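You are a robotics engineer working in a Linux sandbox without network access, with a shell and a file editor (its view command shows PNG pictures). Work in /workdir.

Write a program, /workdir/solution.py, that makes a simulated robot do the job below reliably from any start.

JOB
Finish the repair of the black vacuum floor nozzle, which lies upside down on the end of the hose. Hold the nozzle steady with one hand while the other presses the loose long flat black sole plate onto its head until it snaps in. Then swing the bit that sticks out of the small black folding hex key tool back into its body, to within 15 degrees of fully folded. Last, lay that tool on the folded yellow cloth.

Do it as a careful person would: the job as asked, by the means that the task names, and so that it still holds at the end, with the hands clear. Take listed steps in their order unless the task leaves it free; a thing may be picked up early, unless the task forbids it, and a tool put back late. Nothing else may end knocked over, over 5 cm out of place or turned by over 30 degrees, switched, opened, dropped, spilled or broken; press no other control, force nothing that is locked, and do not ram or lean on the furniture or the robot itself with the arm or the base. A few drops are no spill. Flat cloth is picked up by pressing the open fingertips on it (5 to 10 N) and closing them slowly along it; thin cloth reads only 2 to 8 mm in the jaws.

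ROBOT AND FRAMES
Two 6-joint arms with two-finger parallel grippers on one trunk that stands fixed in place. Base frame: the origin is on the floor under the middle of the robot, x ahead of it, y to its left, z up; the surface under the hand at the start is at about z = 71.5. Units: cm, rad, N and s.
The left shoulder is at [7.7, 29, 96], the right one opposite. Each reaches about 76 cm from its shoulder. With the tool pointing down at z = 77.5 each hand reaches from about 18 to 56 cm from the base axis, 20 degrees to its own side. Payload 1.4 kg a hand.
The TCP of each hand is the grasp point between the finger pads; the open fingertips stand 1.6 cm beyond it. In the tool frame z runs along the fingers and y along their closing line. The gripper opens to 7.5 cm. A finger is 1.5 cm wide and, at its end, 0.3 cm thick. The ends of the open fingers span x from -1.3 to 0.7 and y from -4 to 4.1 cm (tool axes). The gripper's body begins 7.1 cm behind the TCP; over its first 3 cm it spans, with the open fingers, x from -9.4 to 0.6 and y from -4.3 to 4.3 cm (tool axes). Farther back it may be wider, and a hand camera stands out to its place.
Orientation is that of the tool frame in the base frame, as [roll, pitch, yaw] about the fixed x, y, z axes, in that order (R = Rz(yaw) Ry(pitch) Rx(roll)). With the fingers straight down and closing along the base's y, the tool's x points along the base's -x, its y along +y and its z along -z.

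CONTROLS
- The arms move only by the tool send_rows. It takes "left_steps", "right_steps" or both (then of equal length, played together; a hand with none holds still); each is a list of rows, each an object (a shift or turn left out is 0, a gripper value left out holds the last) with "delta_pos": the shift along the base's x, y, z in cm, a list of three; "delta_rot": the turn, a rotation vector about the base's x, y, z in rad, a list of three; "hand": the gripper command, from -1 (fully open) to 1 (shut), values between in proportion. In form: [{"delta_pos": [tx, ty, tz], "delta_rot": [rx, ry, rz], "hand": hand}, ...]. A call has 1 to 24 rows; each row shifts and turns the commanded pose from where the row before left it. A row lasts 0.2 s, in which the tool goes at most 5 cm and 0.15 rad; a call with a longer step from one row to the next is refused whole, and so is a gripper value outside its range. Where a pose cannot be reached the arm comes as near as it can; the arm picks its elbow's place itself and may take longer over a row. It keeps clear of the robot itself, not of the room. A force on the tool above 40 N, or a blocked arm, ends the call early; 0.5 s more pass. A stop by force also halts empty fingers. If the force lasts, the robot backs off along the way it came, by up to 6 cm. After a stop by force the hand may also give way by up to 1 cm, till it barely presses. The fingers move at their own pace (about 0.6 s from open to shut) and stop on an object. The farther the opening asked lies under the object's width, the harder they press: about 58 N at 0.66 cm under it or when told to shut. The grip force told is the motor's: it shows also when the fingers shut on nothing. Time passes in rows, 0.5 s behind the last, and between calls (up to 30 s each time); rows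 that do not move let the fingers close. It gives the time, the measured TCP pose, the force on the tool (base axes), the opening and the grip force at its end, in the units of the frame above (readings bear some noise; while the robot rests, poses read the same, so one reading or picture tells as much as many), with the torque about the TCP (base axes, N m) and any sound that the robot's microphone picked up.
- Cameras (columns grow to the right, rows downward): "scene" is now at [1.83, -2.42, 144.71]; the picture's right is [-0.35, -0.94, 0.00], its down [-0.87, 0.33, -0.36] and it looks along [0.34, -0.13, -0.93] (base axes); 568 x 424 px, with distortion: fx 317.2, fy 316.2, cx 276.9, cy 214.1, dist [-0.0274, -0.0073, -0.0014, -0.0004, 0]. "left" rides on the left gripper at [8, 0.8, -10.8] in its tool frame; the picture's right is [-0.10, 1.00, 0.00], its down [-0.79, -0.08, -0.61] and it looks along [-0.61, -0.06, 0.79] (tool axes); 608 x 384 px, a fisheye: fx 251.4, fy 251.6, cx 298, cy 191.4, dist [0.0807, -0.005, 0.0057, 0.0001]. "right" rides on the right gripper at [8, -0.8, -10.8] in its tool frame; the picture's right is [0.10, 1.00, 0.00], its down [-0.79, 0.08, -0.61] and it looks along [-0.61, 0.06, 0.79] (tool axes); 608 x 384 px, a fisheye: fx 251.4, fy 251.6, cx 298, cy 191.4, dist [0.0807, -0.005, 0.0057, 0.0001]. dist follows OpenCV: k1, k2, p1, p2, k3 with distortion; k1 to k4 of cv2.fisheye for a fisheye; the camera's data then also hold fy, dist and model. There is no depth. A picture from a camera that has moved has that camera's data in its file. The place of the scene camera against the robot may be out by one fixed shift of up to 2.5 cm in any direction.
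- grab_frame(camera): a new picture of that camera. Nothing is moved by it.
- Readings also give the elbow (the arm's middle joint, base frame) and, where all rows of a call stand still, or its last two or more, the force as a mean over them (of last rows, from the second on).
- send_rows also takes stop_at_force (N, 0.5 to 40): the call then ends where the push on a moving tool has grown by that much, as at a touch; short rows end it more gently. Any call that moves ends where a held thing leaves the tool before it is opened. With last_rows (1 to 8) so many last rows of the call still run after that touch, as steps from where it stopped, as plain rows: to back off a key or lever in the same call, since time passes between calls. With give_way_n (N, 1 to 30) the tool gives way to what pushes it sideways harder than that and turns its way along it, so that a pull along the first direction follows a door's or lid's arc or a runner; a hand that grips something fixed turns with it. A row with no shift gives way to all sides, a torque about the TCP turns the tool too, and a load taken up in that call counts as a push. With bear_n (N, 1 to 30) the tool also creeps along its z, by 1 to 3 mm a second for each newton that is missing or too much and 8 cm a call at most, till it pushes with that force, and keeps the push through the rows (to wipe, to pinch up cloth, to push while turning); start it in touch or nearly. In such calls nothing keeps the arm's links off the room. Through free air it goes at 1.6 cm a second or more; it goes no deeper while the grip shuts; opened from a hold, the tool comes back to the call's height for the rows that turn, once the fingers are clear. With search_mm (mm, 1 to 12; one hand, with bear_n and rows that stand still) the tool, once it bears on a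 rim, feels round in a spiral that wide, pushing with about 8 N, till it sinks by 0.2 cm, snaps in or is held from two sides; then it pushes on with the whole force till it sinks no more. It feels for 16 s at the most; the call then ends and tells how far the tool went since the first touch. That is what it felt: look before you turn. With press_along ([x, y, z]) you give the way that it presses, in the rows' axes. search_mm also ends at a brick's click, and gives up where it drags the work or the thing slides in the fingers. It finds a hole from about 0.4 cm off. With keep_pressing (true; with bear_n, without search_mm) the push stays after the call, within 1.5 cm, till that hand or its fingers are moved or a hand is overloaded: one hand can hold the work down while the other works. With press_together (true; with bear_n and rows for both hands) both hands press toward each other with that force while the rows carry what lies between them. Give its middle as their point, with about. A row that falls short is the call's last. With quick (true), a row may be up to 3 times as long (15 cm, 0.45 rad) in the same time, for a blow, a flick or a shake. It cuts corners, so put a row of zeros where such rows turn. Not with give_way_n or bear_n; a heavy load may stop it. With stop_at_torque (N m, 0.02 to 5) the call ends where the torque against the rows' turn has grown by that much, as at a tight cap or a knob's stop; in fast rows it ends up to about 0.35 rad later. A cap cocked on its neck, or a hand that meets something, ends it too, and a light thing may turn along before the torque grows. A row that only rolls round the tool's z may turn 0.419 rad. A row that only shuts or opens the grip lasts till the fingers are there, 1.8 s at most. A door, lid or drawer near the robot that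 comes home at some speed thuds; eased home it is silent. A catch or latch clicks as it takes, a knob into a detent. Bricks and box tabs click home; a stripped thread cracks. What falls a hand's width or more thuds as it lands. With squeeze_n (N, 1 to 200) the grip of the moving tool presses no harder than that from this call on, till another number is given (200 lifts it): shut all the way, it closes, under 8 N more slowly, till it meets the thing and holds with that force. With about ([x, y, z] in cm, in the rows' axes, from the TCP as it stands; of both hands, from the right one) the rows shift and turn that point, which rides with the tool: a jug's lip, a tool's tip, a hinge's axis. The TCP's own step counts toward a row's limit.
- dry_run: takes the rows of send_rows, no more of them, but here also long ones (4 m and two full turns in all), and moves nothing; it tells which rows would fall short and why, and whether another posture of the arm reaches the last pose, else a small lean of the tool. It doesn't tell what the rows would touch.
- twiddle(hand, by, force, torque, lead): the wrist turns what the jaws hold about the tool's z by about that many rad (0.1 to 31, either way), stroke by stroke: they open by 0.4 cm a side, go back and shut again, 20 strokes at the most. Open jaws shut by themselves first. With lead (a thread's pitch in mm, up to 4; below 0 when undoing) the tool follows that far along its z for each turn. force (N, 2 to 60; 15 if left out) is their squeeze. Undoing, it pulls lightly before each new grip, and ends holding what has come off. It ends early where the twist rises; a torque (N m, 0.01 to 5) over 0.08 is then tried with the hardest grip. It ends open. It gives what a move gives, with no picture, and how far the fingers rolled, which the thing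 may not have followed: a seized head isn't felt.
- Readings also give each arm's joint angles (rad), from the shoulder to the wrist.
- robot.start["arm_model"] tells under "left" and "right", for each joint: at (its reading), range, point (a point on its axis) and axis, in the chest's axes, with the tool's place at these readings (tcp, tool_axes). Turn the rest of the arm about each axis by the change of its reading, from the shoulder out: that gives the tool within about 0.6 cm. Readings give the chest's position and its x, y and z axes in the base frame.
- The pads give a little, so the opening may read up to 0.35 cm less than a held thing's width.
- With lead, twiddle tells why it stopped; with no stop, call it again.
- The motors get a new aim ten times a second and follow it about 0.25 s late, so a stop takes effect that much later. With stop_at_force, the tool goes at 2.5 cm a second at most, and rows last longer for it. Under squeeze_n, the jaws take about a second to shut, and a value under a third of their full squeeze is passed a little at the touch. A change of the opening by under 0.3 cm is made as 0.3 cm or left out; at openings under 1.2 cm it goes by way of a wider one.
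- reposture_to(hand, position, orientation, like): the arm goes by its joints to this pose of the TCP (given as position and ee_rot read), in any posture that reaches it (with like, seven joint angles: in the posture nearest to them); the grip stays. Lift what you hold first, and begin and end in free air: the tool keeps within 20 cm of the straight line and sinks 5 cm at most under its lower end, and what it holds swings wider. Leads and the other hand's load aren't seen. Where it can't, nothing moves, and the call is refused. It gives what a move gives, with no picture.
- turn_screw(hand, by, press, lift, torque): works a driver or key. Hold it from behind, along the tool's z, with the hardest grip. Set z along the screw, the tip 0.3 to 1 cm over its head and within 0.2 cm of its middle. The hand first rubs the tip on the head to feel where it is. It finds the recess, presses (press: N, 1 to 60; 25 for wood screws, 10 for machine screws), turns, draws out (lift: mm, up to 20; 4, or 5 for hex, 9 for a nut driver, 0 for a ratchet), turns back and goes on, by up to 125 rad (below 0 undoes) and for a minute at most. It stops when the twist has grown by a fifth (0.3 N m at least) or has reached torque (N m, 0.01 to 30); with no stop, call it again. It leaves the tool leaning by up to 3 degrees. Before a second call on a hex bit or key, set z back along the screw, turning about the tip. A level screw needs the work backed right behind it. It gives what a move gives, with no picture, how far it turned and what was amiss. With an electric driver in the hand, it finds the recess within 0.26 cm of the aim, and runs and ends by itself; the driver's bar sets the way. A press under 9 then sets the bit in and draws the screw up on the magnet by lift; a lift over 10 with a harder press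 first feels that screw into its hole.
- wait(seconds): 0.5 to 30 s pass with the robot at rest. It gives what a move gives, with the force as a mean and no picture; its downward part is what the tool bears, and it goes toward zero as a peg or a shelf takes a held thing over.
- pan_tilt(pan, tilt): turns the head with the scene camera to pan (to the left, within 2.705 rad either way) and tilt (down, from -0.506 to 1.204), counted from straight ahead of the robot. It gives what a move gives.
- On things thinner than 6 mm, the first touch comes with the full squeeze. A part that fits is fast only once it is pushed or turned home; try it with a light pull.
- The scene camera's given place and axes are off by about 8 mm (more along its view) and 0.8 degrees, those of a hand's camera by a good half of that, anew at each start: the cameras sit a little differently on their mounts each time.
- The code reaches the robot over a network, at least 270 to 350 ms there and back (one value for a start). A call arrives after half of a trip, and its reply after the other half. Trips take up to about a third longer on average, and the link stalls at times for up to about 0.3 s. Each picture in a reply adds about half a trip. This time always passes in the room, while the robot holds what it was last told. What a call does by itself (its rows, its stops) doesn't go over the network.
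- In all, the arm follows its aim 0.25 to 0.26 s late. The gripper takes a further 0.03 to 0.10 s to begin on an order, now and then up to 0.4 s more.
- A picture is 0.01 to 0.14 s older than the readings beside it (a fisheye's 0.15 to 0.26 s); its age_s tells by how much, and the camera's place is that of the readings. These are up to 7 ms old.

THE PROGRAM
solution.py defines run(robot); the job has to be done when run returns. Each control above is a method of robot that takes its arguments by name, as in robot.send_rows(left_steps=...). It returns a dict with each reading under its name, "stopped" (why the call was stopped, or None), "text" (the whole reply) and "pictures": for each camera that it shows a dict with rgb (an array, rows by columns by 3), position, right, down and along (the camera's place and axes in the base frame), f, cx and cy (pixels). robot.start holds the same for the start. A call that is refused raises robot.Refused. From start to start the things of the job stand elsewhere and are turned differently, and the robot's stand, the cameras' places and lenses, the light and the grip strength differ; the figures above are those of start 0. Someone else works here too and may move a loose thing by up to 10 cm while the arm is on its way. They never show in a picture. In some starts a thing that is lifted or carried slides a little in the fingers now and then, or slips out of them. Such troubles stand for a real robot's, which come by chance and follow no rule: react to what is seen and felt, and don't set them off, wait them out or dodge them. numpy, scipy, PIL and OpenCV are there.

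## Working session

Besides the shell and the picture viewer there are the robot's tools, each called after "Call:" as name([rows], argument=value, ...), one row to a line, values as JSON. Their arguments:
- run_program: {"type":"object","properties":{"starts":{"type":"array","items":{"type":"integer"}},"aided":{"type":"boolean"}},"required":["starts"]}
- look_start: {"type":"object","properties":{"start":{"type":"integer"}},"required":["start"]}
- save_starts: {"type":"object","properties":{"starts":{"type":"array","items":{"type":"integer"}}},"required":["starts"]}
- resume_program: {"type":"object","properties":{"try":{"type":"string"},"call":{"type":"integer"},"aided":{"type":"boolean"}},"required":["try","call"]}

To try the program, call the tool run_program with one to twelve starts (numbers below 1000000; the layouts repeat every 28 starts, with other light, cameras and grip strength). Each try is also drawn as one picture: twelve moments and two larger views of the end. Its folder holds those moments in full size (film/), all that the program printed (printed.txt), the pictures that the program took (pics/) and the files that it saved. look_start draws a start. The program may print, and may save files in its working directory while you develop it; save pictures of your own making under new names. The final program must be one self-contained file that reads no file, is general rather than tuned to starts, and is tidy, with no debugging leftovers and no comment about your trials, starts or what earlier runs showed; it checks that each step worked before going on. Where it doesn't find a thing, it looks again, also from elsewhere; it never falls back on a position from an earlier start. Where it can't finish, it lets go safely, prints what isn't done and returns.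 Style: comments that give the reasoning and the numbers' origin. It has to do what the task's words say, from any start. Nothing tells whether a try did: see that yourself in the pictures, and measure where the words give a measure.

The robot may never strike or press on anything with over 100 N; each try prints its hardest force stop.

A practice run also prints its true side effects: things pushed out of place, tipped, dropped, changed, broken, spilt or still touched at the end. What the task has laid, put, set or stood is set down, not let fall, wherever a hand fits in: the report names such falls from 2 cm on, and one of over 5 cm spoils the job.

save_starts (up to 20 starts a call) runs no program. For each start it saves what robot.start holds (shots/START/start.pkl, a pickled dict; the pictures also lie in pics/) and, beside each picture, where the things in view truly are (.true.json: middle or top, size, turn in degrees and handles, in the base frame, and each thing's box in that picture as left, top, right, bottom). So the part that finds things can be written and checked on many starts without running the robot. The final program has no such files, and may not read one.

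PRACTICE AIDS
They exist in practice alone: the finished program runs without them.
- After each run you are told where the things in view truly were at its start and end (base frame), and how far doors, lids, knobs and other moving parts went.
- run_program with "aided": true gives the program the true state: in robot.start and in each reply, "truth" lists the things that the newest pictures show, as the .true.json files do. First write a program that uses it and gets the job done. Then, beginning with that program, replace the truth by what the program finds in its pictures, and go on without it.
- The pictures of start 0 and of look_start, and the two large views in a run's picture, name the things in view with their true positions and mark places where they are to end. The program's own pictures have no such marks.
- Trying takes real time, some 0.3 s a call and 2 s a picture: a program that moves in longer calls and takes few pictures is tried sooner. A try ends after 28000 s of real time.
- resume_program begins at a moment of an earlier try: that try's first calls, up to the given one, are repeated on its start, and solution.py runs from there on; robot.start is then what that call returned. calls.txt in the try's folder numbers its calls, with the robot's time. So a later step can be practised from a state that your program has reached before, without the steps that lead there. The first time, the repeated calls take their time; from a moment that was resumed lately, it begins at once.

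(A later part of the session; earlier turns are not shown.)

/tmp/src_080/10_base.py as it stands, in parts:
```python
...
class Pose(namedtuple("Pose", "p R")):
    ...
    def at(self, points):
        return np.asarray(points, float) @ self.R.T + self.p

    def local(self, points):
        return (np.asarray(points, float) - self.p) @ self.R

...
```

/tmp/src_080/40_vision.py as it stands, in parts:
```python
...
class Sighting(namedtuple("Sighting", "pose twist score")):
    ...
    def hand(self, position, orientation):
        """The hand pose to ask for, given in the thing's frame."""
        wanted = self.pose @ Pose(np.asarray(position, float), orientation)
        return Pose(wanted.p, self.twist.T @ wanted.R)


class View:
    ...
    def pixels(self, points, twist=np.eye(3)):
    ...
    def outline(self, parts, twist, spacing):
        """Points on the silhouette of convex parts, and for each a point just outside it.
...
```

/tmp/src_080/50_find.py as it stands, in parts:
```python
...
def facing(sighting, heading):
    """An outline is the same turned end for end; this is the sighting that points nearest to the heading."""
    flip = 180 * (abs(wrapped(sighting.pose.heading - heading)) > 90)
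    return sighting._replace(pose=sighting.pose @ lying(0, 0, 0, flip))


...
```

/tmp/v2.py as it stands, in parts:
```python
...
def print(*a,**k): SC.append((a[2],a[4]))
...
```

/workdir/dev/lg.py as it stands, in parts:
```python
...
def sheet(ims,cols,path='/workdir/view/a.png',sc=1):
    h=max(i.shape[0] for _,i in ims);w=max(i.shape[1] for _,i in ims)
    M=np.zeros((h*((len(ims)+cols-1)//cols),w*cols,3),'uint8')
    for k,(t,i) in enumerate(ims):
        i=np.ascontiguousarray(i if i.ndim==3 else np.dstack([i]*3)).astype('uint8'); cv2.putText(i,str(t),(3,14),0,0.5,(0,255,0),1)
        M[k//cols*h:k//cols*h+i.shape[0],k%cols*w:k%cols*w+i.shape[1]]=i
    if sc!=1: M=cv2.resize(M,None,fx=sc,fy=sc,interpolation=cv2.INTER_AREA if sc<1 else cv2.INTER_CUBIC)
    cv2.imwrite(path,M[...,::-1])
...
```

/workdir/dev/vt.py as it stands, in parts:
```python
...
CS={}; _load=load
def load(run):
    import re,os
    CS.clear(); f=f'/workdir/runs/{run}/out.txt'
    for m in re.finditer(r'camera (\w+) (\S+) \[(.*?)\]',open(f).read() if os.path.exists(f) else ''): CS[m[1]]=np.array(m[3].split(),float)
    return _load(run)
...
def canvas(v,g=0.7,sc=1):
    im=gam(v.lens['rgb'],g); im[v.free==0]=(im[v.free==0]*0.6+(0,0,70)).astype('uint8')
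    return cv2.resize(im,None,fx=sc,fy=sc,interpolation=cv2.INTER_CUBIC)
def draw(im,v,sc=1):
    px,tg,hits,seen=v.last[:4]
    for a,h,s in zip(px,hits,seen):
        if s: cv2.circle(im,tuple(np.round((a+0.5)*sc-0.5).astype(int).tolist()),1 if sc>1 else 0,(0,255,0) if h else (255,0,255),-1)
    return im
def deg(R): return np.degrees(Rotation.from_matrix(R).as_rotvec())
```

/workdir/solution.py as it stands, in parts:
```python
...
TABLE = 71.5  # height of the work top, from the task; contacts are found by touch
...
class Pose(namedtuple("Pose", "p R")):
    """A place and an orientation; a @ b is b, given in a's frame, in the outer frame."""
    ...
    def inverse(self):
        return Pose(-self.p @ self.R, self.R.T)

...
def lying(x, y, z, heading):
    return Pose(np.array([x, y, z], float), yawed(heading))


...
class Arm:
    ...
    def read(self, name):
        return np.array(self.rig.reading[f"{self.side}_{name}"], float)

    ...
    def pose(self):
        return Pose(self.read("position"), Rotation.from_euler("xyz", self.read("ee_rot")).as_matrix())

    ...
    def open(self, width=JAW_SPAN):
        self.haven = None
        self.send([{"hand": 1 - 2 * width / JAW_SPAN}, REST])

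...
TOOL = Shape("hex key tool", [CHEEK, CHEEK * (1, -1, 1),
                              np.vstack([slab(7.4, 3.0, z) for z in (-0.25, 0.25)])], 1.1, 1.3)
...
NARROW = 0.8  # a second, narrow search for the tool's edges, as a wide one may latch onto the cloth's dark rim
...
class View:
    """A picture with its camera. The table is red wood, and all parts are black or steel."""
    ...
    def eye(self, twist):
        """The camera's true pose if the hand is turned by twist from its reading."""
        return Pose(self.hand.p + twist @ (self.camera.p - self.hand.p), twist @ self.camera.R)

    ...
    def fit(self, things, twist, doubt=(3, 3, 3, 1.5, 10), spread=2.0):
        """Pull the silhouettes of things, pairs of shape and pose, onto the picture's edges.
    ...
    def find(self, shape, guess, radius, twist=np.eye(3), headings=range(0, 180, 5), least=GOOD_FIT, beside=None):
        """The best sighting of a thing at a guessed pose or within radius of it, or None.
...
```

```bash
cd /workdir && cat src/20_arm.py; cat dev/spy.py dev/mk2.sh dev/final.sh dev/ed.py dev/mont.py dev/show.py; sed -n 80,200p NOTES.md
```

```text
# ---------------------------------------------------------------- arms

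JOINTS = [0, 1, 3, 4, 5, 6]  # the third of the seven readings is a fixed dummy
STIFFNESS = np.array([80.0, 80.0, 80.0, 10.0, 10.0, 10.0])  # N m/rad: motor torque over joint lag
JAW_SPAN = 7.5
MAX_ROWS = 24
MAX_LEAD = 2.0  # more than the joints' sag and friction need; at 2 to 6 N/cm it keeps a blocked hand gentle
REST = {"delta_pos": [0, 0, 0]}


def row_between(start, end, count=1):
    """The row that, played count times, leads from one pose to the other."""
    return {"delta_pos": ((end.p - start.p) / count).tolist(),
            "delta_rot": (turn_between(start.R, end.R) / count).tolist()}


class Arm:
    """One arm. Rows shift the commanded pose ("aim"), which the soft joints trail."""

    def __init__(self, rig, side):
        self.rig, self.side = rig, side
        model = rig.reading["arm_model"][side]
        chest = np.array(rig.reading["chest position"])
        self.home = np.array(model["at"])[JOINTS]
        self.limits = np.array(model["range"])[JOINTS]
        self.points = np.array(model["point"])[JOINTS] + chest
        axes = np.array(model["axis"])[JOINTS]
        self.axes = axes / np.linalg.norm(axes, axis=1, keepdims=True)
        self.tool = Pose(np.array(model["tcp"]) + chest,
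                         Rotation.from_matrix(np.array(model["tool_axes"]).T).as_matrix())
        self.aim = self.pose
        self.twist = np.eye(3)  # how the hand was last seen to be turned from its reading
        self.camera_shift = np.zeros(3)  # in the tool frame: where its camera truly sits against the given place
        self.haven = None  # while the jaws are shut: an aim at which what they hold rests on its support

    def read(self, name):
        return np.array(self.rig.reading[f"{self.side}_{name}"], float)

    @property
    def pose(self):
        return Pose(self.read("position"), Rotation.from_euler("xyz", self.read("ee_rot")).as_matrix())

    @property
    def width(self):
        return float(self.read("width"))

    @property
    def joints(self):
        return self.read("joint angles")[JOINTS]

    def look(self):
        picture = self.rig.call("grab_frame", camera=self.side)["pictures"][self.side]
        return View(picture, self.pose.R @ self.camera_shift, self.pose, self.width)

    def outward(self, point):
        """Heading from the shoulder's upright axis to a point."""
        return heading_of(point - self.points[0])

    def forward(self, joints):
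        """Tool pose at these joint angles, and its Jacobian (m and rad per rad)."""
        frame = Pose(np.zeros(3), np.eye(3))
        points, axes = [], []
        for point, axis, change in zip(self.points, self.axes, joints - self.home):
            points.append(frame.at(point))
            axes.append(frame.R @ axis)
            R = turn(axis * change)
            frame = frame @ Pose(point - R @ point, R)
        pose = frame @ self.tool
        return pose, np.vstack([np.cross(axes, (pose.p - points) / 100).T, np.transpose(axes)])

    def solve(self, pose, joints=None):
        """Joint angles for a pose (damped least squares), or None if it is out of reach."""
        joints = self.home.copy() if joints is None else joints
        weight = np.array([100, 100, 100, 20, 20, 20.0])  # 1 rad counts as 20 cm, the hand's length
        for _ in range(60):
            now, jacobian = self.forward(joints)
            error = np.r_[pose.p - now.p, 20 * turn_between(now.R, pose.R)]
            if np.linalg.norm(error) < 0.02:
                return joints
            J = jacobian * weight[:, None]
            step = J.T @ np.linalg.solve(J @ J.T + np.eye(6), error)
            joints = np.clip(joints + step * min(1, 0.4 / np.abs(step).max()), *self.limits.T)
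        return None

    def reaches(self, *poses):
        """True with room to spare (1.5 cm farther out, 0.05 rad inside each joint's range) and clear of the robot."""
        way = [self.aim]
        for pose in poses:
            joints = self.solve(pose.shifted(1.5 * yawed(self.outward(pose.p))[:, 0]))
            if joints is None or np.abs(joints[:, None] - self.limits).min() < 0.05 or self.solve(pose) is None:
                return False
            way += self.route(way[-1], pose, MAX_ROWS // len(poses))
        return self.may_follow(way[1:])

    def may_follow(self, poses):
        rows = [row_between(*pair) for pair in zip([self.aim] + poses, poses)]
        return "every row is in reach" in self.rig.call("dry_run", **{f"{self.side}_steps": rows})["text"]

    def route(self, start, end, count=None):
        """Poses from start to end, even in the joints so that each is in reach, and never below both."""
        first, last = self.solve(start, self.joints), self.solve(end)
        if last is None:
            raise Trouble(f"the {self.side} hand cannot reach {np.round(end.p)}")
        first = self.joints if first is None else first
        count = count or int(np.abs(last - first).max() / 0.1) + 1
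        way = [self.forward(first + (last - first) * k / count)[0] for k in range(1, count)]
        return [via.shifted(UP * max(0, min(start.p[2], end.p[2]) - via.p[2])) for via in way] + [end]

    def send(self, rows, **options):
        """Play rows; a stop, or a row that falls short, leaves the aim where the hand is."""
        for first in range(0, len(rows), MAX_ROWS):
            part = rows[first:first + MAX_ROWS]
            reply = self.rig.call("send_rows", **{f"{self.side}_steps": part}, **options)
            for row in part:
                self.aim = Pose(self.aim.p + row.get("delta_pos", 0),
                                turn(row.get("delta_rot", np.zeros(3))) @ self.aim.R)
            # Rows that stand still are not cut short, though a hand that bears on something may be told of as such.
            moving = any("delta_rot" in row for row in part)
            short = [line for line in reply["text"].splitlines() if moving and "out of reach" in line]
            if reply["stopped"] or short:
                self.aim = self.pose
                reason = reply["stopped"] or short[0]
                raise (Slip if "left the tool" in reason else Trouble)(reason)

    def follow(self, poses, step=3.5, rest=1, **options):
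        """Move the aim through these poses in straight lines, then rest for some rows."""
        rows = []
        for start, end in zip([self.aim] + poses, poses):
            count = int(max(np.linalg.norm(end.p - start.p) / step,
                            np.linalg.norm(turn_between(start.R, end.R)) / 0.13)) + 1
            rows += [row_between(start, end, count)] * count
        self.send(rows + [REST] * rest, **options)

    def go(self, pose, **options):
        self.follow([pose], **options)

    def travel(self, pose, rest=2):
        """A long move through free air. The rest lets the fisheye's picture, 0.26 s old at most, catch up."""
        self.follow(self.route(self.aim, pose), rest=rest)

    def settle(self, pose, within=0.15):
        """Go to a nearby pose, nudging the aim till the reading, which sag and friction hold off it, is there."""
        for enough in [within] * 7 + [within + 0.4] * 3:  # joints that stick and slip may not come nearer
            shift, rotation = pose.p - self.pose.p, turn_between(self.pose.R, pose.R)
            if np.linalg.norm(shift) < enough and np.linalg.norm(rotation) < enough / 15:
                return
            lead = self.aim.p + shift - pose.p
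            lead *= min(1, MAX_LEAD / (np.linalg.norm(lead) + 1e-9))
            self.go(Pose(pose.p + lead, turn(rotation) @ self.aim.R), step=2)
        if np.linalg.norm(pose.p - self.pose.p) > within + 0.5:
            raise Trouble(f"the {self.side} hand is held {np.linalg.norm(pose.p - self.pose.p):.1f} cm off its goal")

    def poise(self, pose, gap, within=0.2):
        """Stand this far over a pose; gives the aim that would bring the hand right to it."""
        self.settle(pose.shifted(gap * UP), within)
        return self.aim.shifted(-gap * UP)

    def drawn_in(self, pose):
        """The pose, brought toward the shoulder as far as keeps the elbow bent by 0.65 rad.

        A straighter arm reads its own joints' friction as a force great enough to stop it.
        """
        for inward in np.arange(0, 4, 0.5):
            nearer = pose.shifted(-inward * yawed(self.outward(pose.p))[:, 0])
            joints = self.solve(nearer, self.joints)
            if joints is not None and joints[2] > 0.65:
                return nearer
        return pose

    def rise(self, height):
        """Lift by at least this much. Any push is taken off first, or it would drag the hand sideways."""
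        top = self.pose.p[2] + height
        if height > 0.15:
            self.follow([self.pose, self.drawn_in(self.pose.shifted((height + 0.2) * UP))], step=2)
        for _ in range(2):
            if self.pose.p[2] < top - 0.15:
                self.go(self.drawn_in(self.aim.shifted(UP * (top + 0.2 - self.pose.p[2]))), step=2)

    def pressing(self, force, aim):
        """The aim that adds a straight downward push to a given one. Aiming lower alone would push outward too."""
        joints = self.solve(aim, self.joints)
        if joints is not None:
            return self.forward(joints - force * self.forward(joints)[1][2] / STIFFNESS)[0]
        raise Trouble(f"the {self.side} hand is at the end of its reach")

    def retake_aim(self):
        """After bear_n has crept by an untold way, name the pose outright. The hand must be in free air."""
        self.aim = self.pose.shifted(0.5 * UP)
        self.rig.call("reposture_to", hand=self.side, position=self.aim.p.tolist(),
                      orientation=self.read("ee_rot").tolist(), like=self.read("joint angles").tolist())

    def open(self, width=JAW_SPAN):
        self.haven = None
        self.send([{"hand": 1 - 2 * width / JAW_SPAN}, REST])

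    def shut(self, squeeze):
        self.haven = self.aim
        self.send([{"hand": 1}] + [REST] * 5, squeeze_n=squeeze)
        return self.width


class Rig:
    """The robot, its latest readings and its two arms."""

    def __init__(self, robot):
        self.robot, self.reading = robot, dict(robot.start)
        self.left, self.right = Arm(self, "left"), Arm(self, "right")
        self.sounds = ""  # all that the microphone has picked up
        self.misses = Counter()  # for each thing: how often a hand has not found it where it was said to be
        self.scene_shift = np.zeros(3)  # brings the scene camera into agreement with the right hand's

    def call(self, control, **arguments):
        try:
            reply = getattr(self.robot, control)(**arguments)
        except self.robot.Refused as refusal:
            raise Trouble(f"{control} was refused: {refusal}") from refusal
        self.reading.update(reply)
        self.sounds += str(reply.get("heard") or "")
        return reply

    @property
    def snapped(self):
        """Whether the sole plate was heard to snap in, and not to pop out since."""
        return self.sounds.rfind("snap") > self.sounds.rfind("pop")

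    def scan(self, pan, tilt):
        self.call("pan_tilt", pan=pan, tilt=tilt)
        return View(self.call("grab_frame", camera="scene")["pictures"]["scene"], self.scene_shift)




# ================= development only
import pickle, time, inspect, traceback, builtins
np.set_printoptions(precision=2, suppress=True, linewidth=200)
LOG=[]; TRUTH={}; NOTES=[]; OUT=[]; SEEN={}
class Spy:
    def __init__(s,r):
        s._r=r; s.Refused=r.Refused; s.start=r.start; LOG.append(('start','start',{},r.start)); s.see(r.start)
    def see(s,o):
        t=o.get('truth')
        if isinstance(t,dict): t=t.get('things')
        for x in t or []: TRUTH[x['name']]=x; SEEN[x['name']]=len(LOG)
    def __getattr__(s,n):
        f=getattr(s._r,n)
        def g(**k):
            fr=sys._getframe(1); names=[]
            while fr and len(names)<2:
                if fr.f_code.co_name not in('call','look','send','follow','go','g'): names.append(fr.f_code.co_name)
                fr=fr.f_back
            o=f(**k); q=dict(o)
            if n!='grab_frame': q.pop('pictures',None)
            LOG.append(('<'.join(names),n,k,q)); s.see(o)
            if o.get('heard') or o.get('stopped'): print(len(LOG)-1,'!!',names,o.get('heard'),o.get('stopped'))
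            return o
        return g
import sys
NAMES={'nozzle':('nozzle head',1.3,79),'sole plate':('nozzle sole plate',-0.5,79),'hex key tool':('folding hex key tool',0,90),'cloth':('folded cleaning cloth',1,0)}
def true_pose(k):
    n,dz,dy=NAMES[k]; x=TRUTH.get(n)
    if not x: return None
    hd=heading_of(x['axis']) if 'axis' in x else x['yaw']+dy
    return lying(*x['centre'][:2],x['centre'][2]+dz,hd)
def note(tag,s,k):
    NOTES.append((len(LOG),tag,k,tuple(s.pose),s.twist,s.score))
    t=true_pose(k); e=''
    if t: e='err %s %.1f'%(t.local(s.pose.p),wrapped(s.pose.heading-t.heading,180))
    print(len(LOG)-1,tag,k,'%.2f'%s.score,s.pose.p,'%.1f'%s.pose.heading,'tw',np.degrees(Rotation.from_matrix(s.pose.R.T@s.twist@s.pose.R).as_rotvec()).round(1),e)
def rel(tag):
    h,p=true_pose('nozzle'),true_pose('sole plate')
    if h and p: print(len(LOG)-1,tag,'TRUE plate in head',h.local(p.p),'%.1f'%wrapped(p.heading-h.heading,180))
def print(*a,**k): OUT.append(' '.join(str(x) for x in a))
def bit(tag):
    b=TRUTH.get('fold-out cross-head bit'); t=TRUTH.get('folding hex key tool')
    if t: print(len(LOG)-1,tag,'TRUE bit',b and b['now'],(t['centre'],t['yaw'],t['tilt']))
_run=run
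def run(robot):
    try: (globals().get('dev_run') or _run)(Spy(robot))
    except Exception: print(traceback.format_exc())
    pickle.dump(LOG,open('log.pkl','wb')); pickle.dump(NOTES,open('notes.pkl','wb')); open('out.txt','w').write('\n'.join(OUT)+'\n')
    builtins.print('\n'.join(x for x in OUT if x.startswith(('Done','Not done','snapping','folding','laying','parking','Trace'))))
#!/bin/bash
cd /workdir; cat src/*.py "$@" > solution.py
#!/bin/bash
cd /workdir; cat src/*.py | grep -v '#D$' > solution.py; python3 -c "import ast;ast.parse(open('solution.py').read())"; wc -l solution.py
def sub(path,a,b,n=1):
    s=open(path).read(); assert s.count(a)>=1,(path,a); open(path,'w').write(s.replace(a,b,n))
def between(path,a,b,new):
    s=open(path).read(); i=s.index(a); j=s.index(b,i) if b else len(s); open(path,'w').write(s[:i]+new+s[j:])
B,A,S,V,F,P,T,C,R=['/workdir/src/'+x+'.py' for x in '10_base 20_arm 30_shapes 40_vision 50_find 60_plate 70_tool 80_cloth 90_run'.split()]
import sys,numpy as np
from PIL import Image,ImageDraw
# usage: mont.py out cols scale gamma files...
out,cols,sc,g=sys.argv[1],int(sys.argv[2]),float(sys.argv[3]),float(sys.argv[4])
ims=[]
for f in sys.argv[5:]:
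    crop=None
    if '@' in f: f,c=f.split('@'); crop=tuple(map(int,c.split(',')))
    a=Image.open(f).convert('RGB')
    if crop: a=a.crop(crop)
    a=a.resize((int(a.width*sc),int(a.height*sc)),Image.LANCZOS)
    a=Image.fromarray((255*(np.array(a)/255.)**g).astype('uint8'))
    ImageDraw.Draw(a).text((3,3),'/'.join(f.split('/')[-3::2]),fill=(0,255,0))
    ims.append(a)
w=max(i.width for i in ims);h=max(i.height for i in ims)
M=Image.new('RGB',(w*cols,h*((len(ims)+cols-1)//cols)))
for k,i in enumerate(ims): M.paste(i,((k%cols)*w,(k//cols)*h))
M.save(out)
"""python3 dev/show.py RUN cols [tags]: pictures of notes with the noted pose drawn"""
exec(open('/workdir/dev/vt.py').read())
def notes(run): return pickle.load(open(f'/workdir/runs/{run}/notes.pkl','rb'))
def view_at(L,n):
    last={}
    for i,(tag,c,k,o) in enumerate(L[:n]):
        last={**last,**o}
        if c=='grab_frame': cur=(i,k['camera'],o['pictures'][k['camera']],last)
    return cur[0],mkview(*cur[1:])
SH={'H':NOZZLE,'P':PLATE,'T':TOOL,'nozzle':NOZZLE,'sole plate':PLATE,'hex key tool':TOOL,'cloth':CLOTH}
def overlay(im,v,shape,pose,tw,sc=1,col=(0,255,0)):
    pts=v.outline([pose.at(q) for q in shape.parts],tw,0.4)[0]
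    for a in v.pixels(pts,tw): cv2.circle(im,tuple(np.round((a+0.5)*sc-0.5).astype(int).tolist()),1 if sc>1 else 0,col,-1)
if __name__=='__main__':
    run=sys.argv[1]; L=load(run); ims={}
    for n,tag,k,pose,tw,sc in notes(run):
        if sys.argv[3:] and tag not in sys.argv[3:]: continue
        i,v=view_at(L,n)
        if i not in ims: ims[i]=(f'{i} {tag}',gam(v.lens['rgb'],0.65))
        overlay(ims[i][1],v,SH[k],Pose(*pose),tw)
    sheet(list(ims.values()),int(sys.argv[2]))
```

```bash
cd /workdir && P=runs/083_start71072/pics; python3 dev/mont.py view/a.png 3 0.8 0.7 $P/162_right.png $P/171_right.png $P/180_right.png $P/183_right.png $P/187_right.png $P/202_right.png $P/214_right.png $P/227_right.png $P/239_right.png $P/310_right.png $P/330_right.png $P/405_right.png
```

```text
(no output)
```

View /workdir/view/a.png

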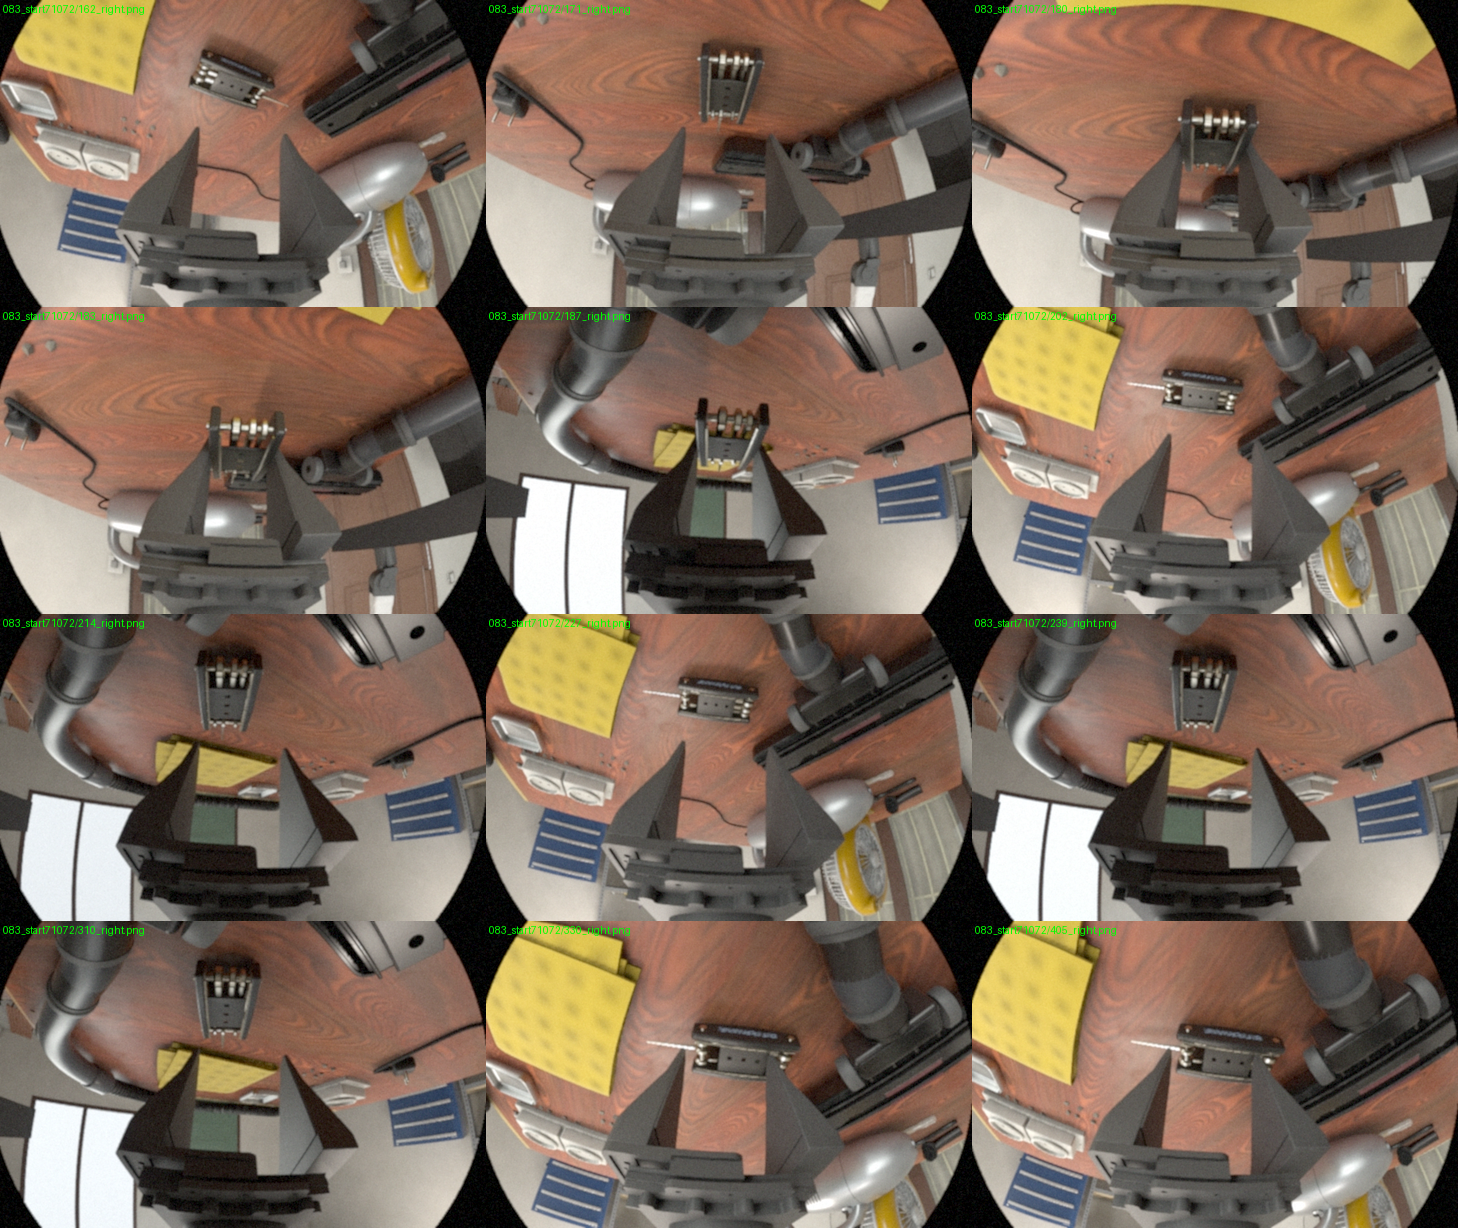

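```bash
cd /workdir && cp -r src /tmp/src_083 && cat dev/vt.py && dev/mk2.sh dev/spy.py && md5sum solution.py && cat runs/083_start71072/pics/214_right.json | head -40
```

```text
import sys; sys.path.insert(0,'/workdir/dev'); sys.path.insert(0,'/workdir')
from lg import *
import glob
exec(''.join(open(f).read() for f in sorted(glob.glob('/workdir/src/*.py'))))
CS={}; _load=load
def load(run):
    import re,os
    CS.clear(); f=f'/workdir/runs/{run}/out.txt'
    for m in re.finditer(r'camera (\w+) (\S+) \[(.*?)\]',open(f).read() if os.path.exists(f) else ''): CS[m[1]]=np.array(m[3].split(),float)
    return _load(run)
def mkview(c,p,r):
    if c=='scene': return View(p,np.zeros(3))
    h=Pose(np.array(r[c+'_position'],float),Rotation.from_euler('xyz',r[c+'_ee_rot']).as_matrix())
    return View(p,h.R@CS.get(c,np.zeros(3)),h,r[c+'_width'])
def truths(run):
    T={}
    for t,c,p,r in pics(run):
        th=r['truth']; th=th['things'] if isinstance(th,dict) else th
        for x in th: T.setdefault(x['name'],x)
    h=T['nozzle head']; H=lying(*h['centre'][:2],74.1,heading_of(h['axis'])); t=T['folding hex key tool']
    return H,H@lying(-1.8,12.4,-2.6,0),lying(*t['centre'],t['yaw']+90)
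def canvas(v,g=0.7,sc=1):
    im=gam(v.lens['rgb'],g); im[v.free==0]=(im[v.free==0]*0.6+(0,0,70)).astype('uint8')
    return cv2.resize(im,None,fx=sc,fy=sc,interpolation=cv2.INTER_CUBIC)
def draw(im,v,sc=1):
    px,tg,hits,seen=v.last[:4]
    for a,h,s in zip(px,hits,seen):
        if s: cv2.circle(im,tuple(np.round((a+0.5)*sc-0.5).astype(int).tolist()),1 if sc>1 else 0,(0,255,0) if h else (255,0,255),-1)
    return im
def deg(R): return np.degrees(Rotation.from_matrix(R).as_rotvec())
4ef139bc4bdda07f94c4c2de96f807e8  solution.py
{"position": [39.25, 5.32, 83.15], "right": [0.8365, 0.5459, -0.0479], "down": [0.2279, -0.267, 0.9364], "along": [0.4984, -0.7942, -0.3477], "f": 251.4, "cx": 298.0, "cy": 191.4, "fy": 251.6, "dist": [0.0807, -0.005, 0.0057, 0.0001], "model": "fisheye", "age_s": 0.201}
```

Call:
run_program(starts=[71072], aided=true)

```text
start 71072: the program ran to its end; ended at 330 s after 203 calls; force stops 0; side effects: none; picture: runs/084_start71072/film.png
truly, at the start (base frame, cm): vacuum floor nozzle middle [35.5, -1.5, 73.5], turned 150.0 degrees; nozzle head middle [38.4, 7.6, 72.8], turned to 0.0 degrees (shut -14.0, open 14.0); fold-out cross-head bit middle [51.8, -1.5, 72.5], turned to 178.0 degrees (shut 0.0, open 180.0); folding hex key tool middle [51.6, -6.8, 72.6], turned 0.0 degrees; folded cleaning cloth middle [50.0, -24.0, 72.5], turned -90.0 degrees; vacuum hose handle middle [33.4, -19.9, 73.4], turned 150.0 degrees; near nozzle wheel middle [32.9, 2.7, 74.4], turned to 0.0 degrees (shut 0.0, open 360.0); nozzle sole plate middle [39.0, 20.1, 72.0], turned -90.0 degrees; far nozzle wheel middle [41.7, 1.0, 74.4], turned to 0.0 degrees (shut 0.0, open 360.0); six millimetre hex key middle [52.2, -8.9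, 72.7], turned to 0.0 degrees (shut 0.0, open 180.0); hand vacuum switch middle [58.9, 25.0, 86.4], turned to -11.0 degrees (shut -11.0, open 11.0); hand vacuum dust cup middle [50.4, 25.8, 76.8], turned -95.0 degrees; dust cup release button middle [58.8, 22.4, 82.6], slid to -0.0 (shut 0.0, open 0.3); fan speed knob middle [53.0, 39.4, 97.5], turned to 0.0 degrees (shut 0.0, open 100.0); clear-handled screwdriver middle [46.8, 31.1, 72.0], turned -99.0 degrees; steel parts dish middle [65.0, -32.5, 72.3], turned -86.0 degrees
truly, at the end (base frame, cm): vacuum floor nozzle middle [35.5, -1.6, 73.5], turned 150.0 degrees; nozzle head middle [38.3, 7.5, 72.8], turned to -0.0 degrees (shut -14.0, open 14.0); fold-out cross-head bit middle [48.2, -23.9, 74.3], turned to 13.0 degrees (shut 0.0, open 180.0); folding hex key tool middle [49.6, -24.0, 74.6], turned 93.0 degrees; folded cleaning cloth middle [50.0, -23.9, 72.5], turned -90.0 degrees; fan speed knob middle [53.0, 39.4, 97.5], turned to 0.0 degrees (shut 0.0, open 100.0); fan front grille middle [54.5, 45.2, 87.0], turned -91.0 degrees; black dusting brush attachment middle [43.2, 49.9, 73.4], turned -86.0 degrees; clear-handled screwdriver middle [46.8, 31.1, 72.0], turned -99.0 degrees; black-handled paint brush middle [46.0, 43.7, 72.1], turned -89.0 degrees; vacuum hose handle middle [33.5, -19.9, 73.4], turned 150.0 degrees; fan rotor middle [58.7, 45.2, 87.0], turned to -0.0 degrees (shut 0.0, open 360.0); yellow desk fan middle [60.2, 45.1, 86.2], turned -91.0 degrees; hand vacuum dust cup middle [50.4, 25.8, 76.8], turned -95.0 degrees; hand vacuum switch middle [58.9, 25.0, 86.4], turned to -11.0 degrees (shut -11.0, open 11.0); dust cup release button middle [58.8, 22.4, 82.6], slid to -0.0 (shut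 0.0, open 0.3)
truly, parts that move: nozzle head turns from -14 (shut) to 14 (open) degrees: 0 at the start, 0 to 0 on the way, -0 at the end; fold-out cross-head bit turns from 0 (shut) to 180 (open) degrees: 178 at the start, 12.9 to 180 on the way, 13 at the end; near nozzle wheel turns from 0 (shut) to 360 (open) degrees: 0 at the start, 0 to 0 on the way, 0 at the end; far nozzle wheel turns from 0 (shut) to 360 (open) degrees: 0 at the start, 0 to 0 on the way, 0 at the end; six millimetre hex key turns from 0 (shut) to 180 (open) degrees: 0 at the start, 0 to 0.1 on the way, 0.1 at the end; hand vacuum switch turns from -11 (shut) to 11 (open) degrees: -11 at the start, -11 to -11 on the way, -11 at the end; dust cup release button slides from 0 (shut) to 3 (open) mm: -0 at the start, -0 to -0 on the way, -0 at the end; fan speed knob turns from 0 (shut) to 100 (open) degrees: 0 at the start, 0 to 0 on the way, 0 at the end
Done: the sole plate is snapped in, and the folded tool lies on the cloth.
```

```bash
cd /workdir && cp /tmp/final_081.py solution.py && grep camera runs/084_start71072/out.txt && cat > dev/pv.py <<'EOF'
"""Views from the saved png+json of any run (no log needed)."""
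exec(open('/workdir/dev/vt.py').read())
import json
from PIL import Image
MOUNT=Pose(np.array([8,-0.8,-10.8]),Rotation.from_matrix(np.array([[0.10,1.0,0.0],[-0.79,0.08,-0.61],[-0.61,0.06,0.79]]).T).as_matrix())
def pview(run,name,shift=np.zeros(3),width=6.0):
    f=f'/workdir/runs/{run}/pics/{name}'; p=json.load(open(f+'.json')); p['rgb']=np.array(Image.open(f+'.png').convert('RGB')); p['position']=np.array(p['position'])
    if 'scene' in name: return View(p,np.zeros(3))
    cam=Pose(p['position'],Rotation.from_matrix(np.array([p['right'],p['down'],p['along']]).T).as_matrix())
    h=cam@MOUNT.inverse()
    return View(p,h.R@shift,h,width)
EOF
cat > /tmp/t1.py <<'EOF'
exec(open('/workdir/dev/pv.py').read())
load('084_start71072'); sh=CS['right']; print(sh)
run='083_start71072'; ims=[]
tw=np.eye(3)
for a,b in (('162','171'),('202','214'),('227','239'),('299','310'),('375','386')):
    v=pview(run,a+'_right',sh)
    t=v.find(TOOL,lying(48,-5,TABLE,0),13)
    w=pview(run,b+'_right',sh)
    print(a,'%.2f'%t.score,t.pose.p,t.pose.heading,deg(t.twist),'wood',v.wood_colour,w.wood_colour)
    for sp in (2.0,NARROW):
        f=w.fit([(TOOL,t.pose)],t.twist,spread=sp)[0]; print('    ',sp,'%.2f'%f.score,f.pose.p,f.pose.heading)
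    x0,y0,x1,y1=170,10,410,190
    im=draw(canvas(w,0.8,3),w,3)[3*y0:3*y1,3*x0:3*x1]
    g=cv2.resize(np.uint8(255*np.clip(w.ground,0,1)),None,fx=3,fy=3)[3*y0:3*y1,3*x0:3*x1]
    if a in('162','202','299'): ims+= [(b,im),(b+' ground',np.dstack([g]*3))]
    print('     rgb beside',[w.rgb[y,x].round().tolist() for x,y in ((235,90),(240,120),(340,90),(330,130),(285,155),(285,35))])
sheet(ims,2)
EOF
python3 /tmp/t1.py
```

```text
camera left 0.57 [ 0.19 -0.43 -0.27]
camera right 0.59 [-0.07 -0.37  0.19]
[-0.07 -0.37  0.19]
162 0.75 [52.19 -5.89 72.48] 97.07602583170312 [2.14 0.41 0.  ] wood [125.35  76.91  53.87] [116.89  66.03  46.69]
     2.0 0.82 [52.26 -5.58 72.75] 95.86489844376305
     0.8 0.82 [52.26 -5.58 72.75] 95.86071119607054
     rgb beside [[105.0, 64.0, 47.0], [107.0, 63.0, 44.0], [33.0, 31.0, 30.0], [46.0, 36.0, 28.0], [137.0, 67.0, 42.0], [114.0, 58.0, 38.0]]
202 0.80 [46.26 -5.87 72.48] 118.18056673072317 [0.49 0.15 0.  ] wood [128.19  80.15  56.29] [99.51 63.33 49.42]
     2.0 0.44 [45.99 -7.95 70.84] 116.92428244915405
     0.8 0.13 [46.61 -6.57 71.59] 117.89877741553234
     rgb beside [[74.0, 52.0, 46.0], [84.0, 53.0, 46.0], [79.0, 51.0, 37.0], [94.0, 58.0, 43.0], [99.0, 55.0, 41.0], [36.0, 18.0, 11.0]]
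227 0.81 [46.27 -5.93 72.46] 119.18355986486459 [-0.03  0.1   0.  ] wood [117.28  72.85  50.54] [109.23  70.19  55.27]
     2.0 0.44 [46.14 -8.17 70.84] 116.81218037324398
     0.8 0.17 [46.54 -6.46 71.74] 117.42455936849598
     rgb beside [[81.0, 60.0, 52.0], [93.0, 62.0, 53.0], [81.0, 51.0, 39.0], [104.0, 65.0, 50.0], [111.0, 62.0, 46.0], [43.0, 23.0, 13.0]]
299 0.82 [46.21 -5.71 72.47] 117.5529909798627 [ 1.13  0.4  -0.  ] wood [116.19  72.13  49.95] [105.14  66.94  52.19]
     2.0 0.49 [45.84 -7.74 70.93] 116.7254720694743
     0.8 0.16 [46.68 -6.77 71.42] 117.47697334241097
     rgb beside [[73.0, 56.0, 51.0], [88.0, 59.0, 49.0], [80.0, 51.0, 39.0], [101.0, 63.0, 48.0], [107.0, 59.0, 44.0], [49.0, 23.0, 15.0]]
375 0.80 [46.55 -3.7  72.62] 120.51128987797313 [-0.21 -0.36  0.  ] wood [122.51  76.49  55.87] [113.95  72.74  57.28]
     2.0 0.39 [46.36 -6.19 70.85] 118.15854539107531
     0.8 0.12 [46.73 -4.18 71.8 ] 119.2726212563824
     rgb beside [[79.0, 59.0, 53.0], [99.0, 65.0, 53.0], [89.0, 52.0, 38.0], [110.0, 65.0, 47.0], [116.0, 69.0, 52.0], [37.0, 19.0, 13.0]]
```

View /workdir/view/a.png

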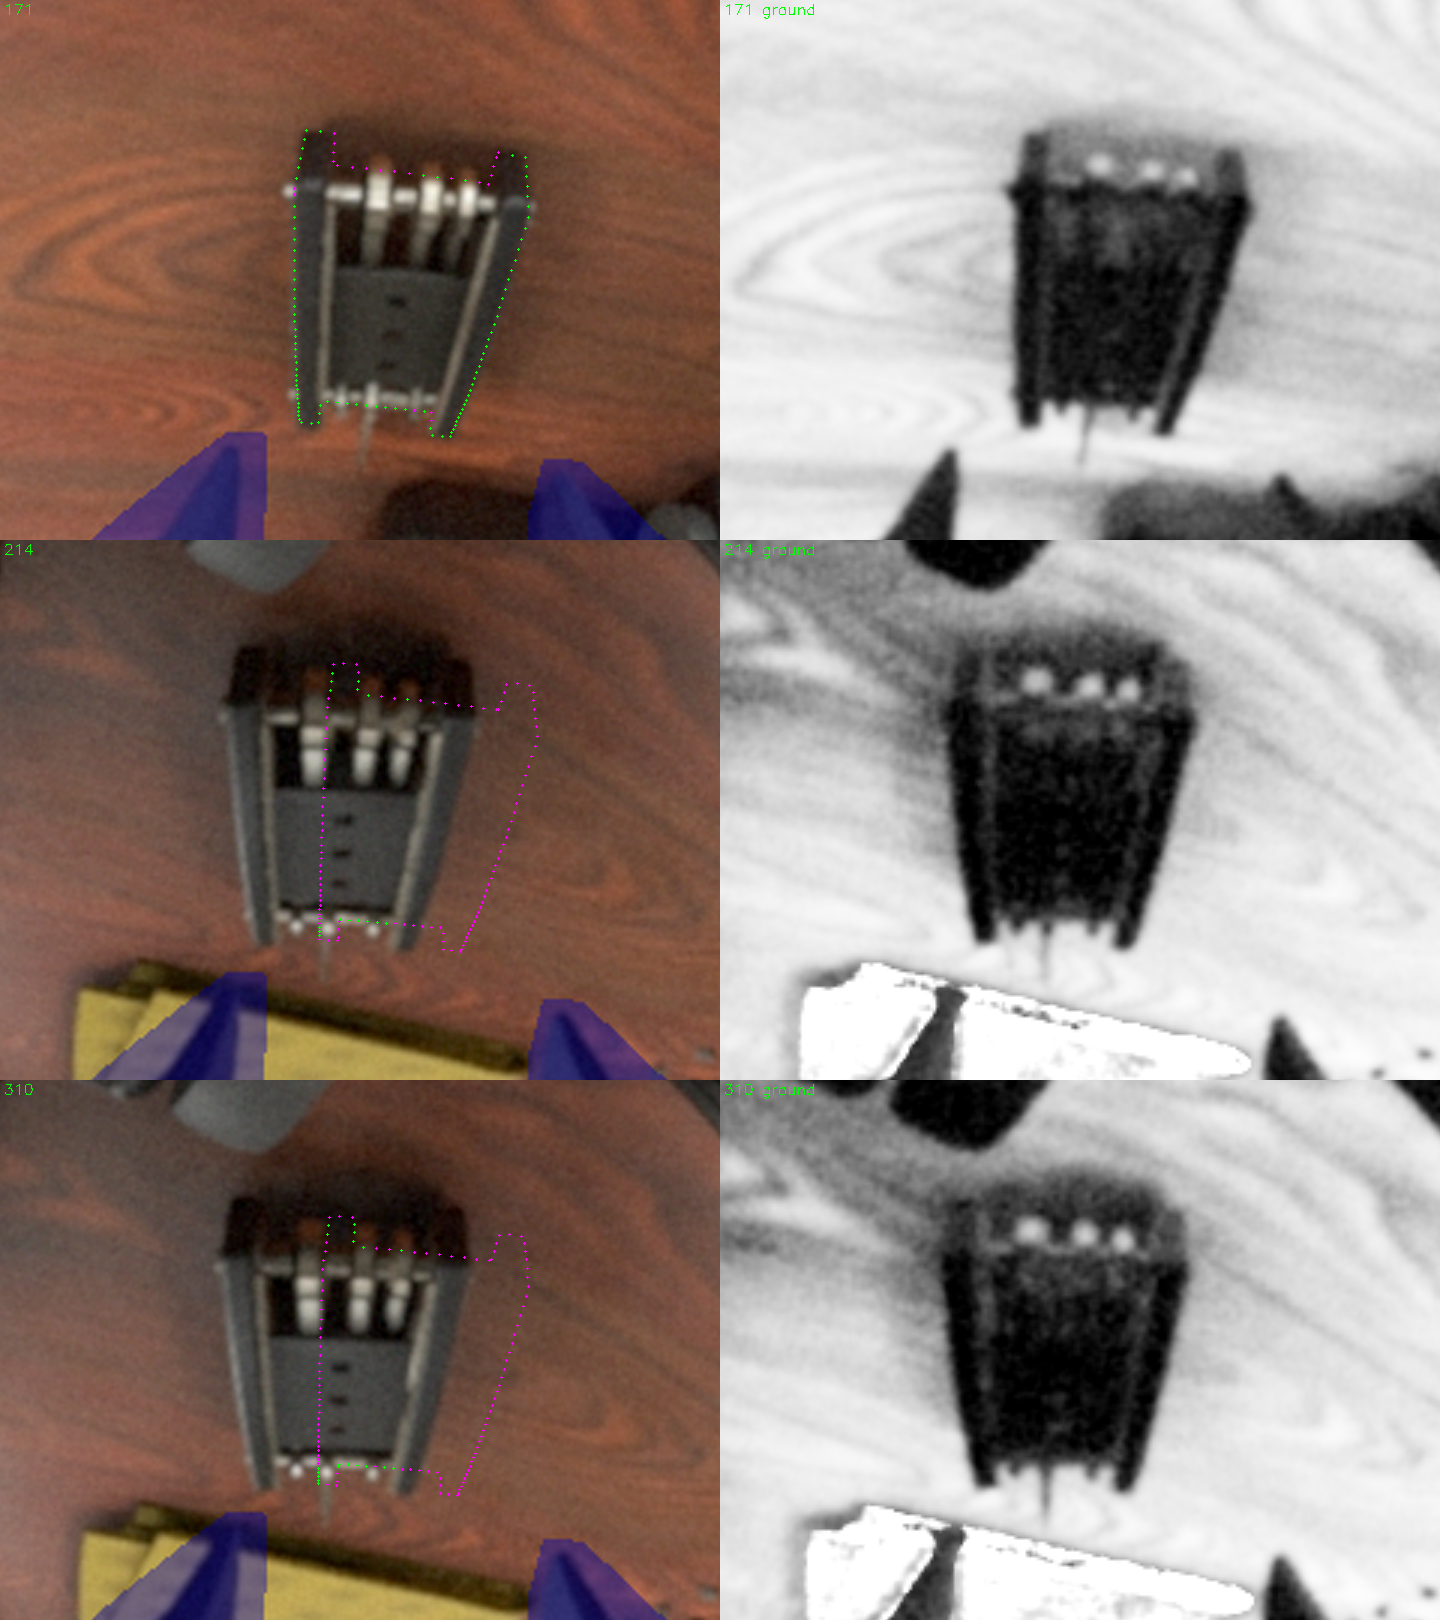

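```bash
cd /workdir && cat > /tmp/t2.py <<'EOF'
exec(open('/workdir/dev/pv.py').read())
load('084_start71072'); sh=CS['right']
run='083_start71072'; ims=[]
for a,b,true in (('202','214',(45.7,-6.3)),('299','310',(45.7,-6.3)),('375','386',(45.9,-4.4))):
    v=pview(run,a+'_right',sh)
    t=v.find(TOOL,lying(48,-5,TABLE,0),13)
    t=facing(t,-60)
    w=pview(run,b+'_right',sh)
    print(a,'%.2f'%t.score,t.pose.p,t.pose.heading,deg(t.twist),'hand',w.hand.p,'cam',w.camera.p)
    x0,y0,x1,y1=170,10,410,190
    im=canvas(w,0.7,2)
    pts=w.outline([t.pose.at(q) for q in TOOL.parts],t.twist,0.25)[0]
    for q in w.pixels(pts,t.twist): cv2.circle(im,tuple(np.round(2*q).astype(int).tolist()),1,(0,255,255),-1)
    ims.append((b+' guess',im[2*y0:2*y1,2*x0:2*x1]))
    f=w.fit([(TOOL,t.pose)],t.twist)[0]; ims.append(('wide %.2f'%f.score,draw(canvas(w,0.7,2),w,2)[2*y0:2*y1,2*x0:2*x1]))
    best=None
    for dy in (-2,-1,0,1,2):
      for sp in (2.0,NARROW):
        f=w.fit([(TOOL,t.pose@lying(0,dy,0,0))],t.twist,spread=sp)[0]; print('    ',dy,sp,'%.2f'%f.score,t.pose.local(f.pose.p),'%.1f'%(f.pose.heading-t.pose.heading),deg(t.pose.R.T@f.twist@t.pose.R))
        if best is None or f.score>best[0]: best=(f.score,draw(canvas(w,0.7,2),w,2)[2*y0:2*y1,2*x0:2*x1])
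    ims.append(('best %.2f'%best[0],best[1]))
sheet(ims,3)
EOF
python3 /tmp/t2.py; grep -E " (tool|near|lost) " runs/084_start71072/out.txt
```

```text
202 0.80 [46.26 -5.87 72.48] -61.81943326927685 [0.49 0.15 0.  ] hand [45.91 -5.3  78.25] cam [39.    5.   83.02]
     -2 2.0 0.66 [-0.88 -1.48  0.37] -0.4 [ 1.27 -1.7   0.04]
     -2 0.8 0.66 [-0.89 -1.48  0.37] -0.3 [ 1.27 -1.67  0.04]
     -1 2.0 0.66 [-0.88 -1.48  0.37] -0.4 [ 1.28 -1.7   0.04]
     -1 0.8 0.66 [-0.9  -1.48  0.37] -0.3 [ 1.28 -1.68  0.04]
     0 2.0 0.44 [ 1.71 -1.22 -1.64] -1.3 [-0.01  0.65  0.11]
     0 0.8 0.13 [ 0.78 -0.03 -0.89] -0.3 [ 0.36 -0.2   0.03]
     1 2.0 0.12 [-0.6   1.73 -0.12] 2.2 [ 0.13  0.45 -0.2 ]
     1 0.8 0.03 [0.29 1.05 0.05] 1.5 [ 0.13  0.62 -0.14]
     2 2.0 0.11 [-0.65  1.72 -0.09] 2.1 [ 0.1   0.47 -0.19]
     2 0.8 0.10 [-0.08  1.9  -0.37] -0.2 [-0.15  0.29  0.01]
299 0.82 [46.21 -5.71 72.47] -62.44700902013733 [ 1.13  0.4  -0.  ] hand [45.88 -5.12 78.17] cam [39.09  5.32 82.83]
     -2 2.0 0.66 [-0.89 -1.49  0.36] 0.3 [ 1.4  -0.69 -0.01]
     -2 0.8 0.67 [-0.9  -1.49  0.36] 0.3 [ 1.38 -0.66 -0.01]
     -1 2.0 0.67 [-0.89 -1.49  0.36] 0.3 [ 1.4  -0.71 -0.01]
     -1 0.8 0.66 [-0.91 -1.49  0.36] 0.3 [ 1.39 -0.62 -0.01]
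     0 2.0 0.49 [ 1.63 -1.26 -1.55] -0.8 [0.06 1.49 0.07]
     0 0.8 0.16 [ 1.16 -0.08 -1.06] -0.1 [0.33 0.38 0.01]
     1 2.0 0.11 [-0.38  1.68 -0.25] 2.7 [ 0.07  1.06 -0.25]
     1 0.8 0.06 [ 0.35  1.03 -0.  ] 2.2 [ 0.28  1.29 -0.2 ]
     2 2.0 0.12 [ 0.26  1.91 -0.57] 0.0 [-0.19  0.9  -0.01]
     2 0.8 0.12 [ 0.26  1.91 -0.57] 0.0 [-0.18  0.9  -0.01]
375 0.80 [46.55 -3.7  72.62] -59.48871012202688 [-0.21 -0.36  0.  ] hand [46.16 -2.84 78.43] cam [39.18  7.49 83.07]
     -2 2.0 0.69 [-0.91 -1.5   0.25] -1.6 [ 1.17 -2.56  0.15]
     -2 0.8 0.69 [-0.91 -1.5   0.25] -1.6 [ 1.16 -2.56  0.15]
     -1 2.0 0.69 [-0.91 -1.5   0.25] -1.6 [ 1.17 -2.57  0.15]
     -1 0.8 0.69 [-0.91 -1.5   0.25] -1.6 [ 1.17 -2.55  0.15]
     0 2.0 0.39 [ 2.06 -1.43 -1.78] -2.3 [-0.64 -0.78  0.22]
     0 0.8 0.12 [ 0.51 -0.09 -0.82] -1.2 [ 0.46 -0.9   0.12]
     1 2.0 0.10 [-0.93  1.66 -0.02] 1.0 [ 0.2  -0.4  -0.09]
     1 0.8 0.11 [-0.77  1.36 -0.17] 5.4 [ 0.2  -0.44 -0.48]
     2 2.0 0.13 [ 0.02  1.84 -0.49] -1.7 [-0.21 -0.57  0.15]
     2 0.8 0.13 [ 0.32  1.86 -0.63] -1.9 [-0.3  -0.7   0.18]
102 scene hex key tool 0.93 [51.12 -5.48 72.26] 91.8 tw [-0.  0. -0.] err [ 1.32  0.48 -0.34] 1.8
108 tool hex key tool 0.78 [51.96 -5.9  72.27] 97.7 tw [ 1.9 -2.   0. ] err [ 0.9  -0.36 -0.33] 7.7
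116 near hex key tool 0.77 [52.19 -5.65 72.73] 96.0 tw [ 2.7 -3.2  0.2] err [ 1.15 -0.59  0.13] 6.0
148 tool hex key tool 0.84 [45.52 -6.14 72.51] 118.3 tw [ 0.6 -3.   0.2] err [-0.59  0.59 -0.09] 6.3
151 near hex key tool 0.77 [45.46 -6.41 72.46] 117.8 tw [ 0.5 -2.7  0.3] err [-0.36  0.43 -0.14] 5.8
164 scene hex key tool 0.88 [44.61 -5.6  72.3 ] 112.7 tw [-0.  0.  0.] err [-1.43 -0.05 -0.3 ] 0.7
170 tool hex key tool 0.83 [45.42 -5.74 72.42] 117.2 tw [ 0.3 -3.7  0.3] err [-0.99  0.64 -0.18] 5.2
173 near hex key tool 0.76 [45.64 -5.44 72.81] 117.9 tw [ 1.  -4.1  0.2] err [-1.19  0.95  0.21] 5.9
201 tool hex key tool 0.72 [ 49.75 -23.72  75.22] 9.6 tw [ 3.3 -1.   0.3] err [-0.16 -0.27  0.62] 6.6
Done: the sole plate is snapped in, and the folded tool lies on the cloth.
```

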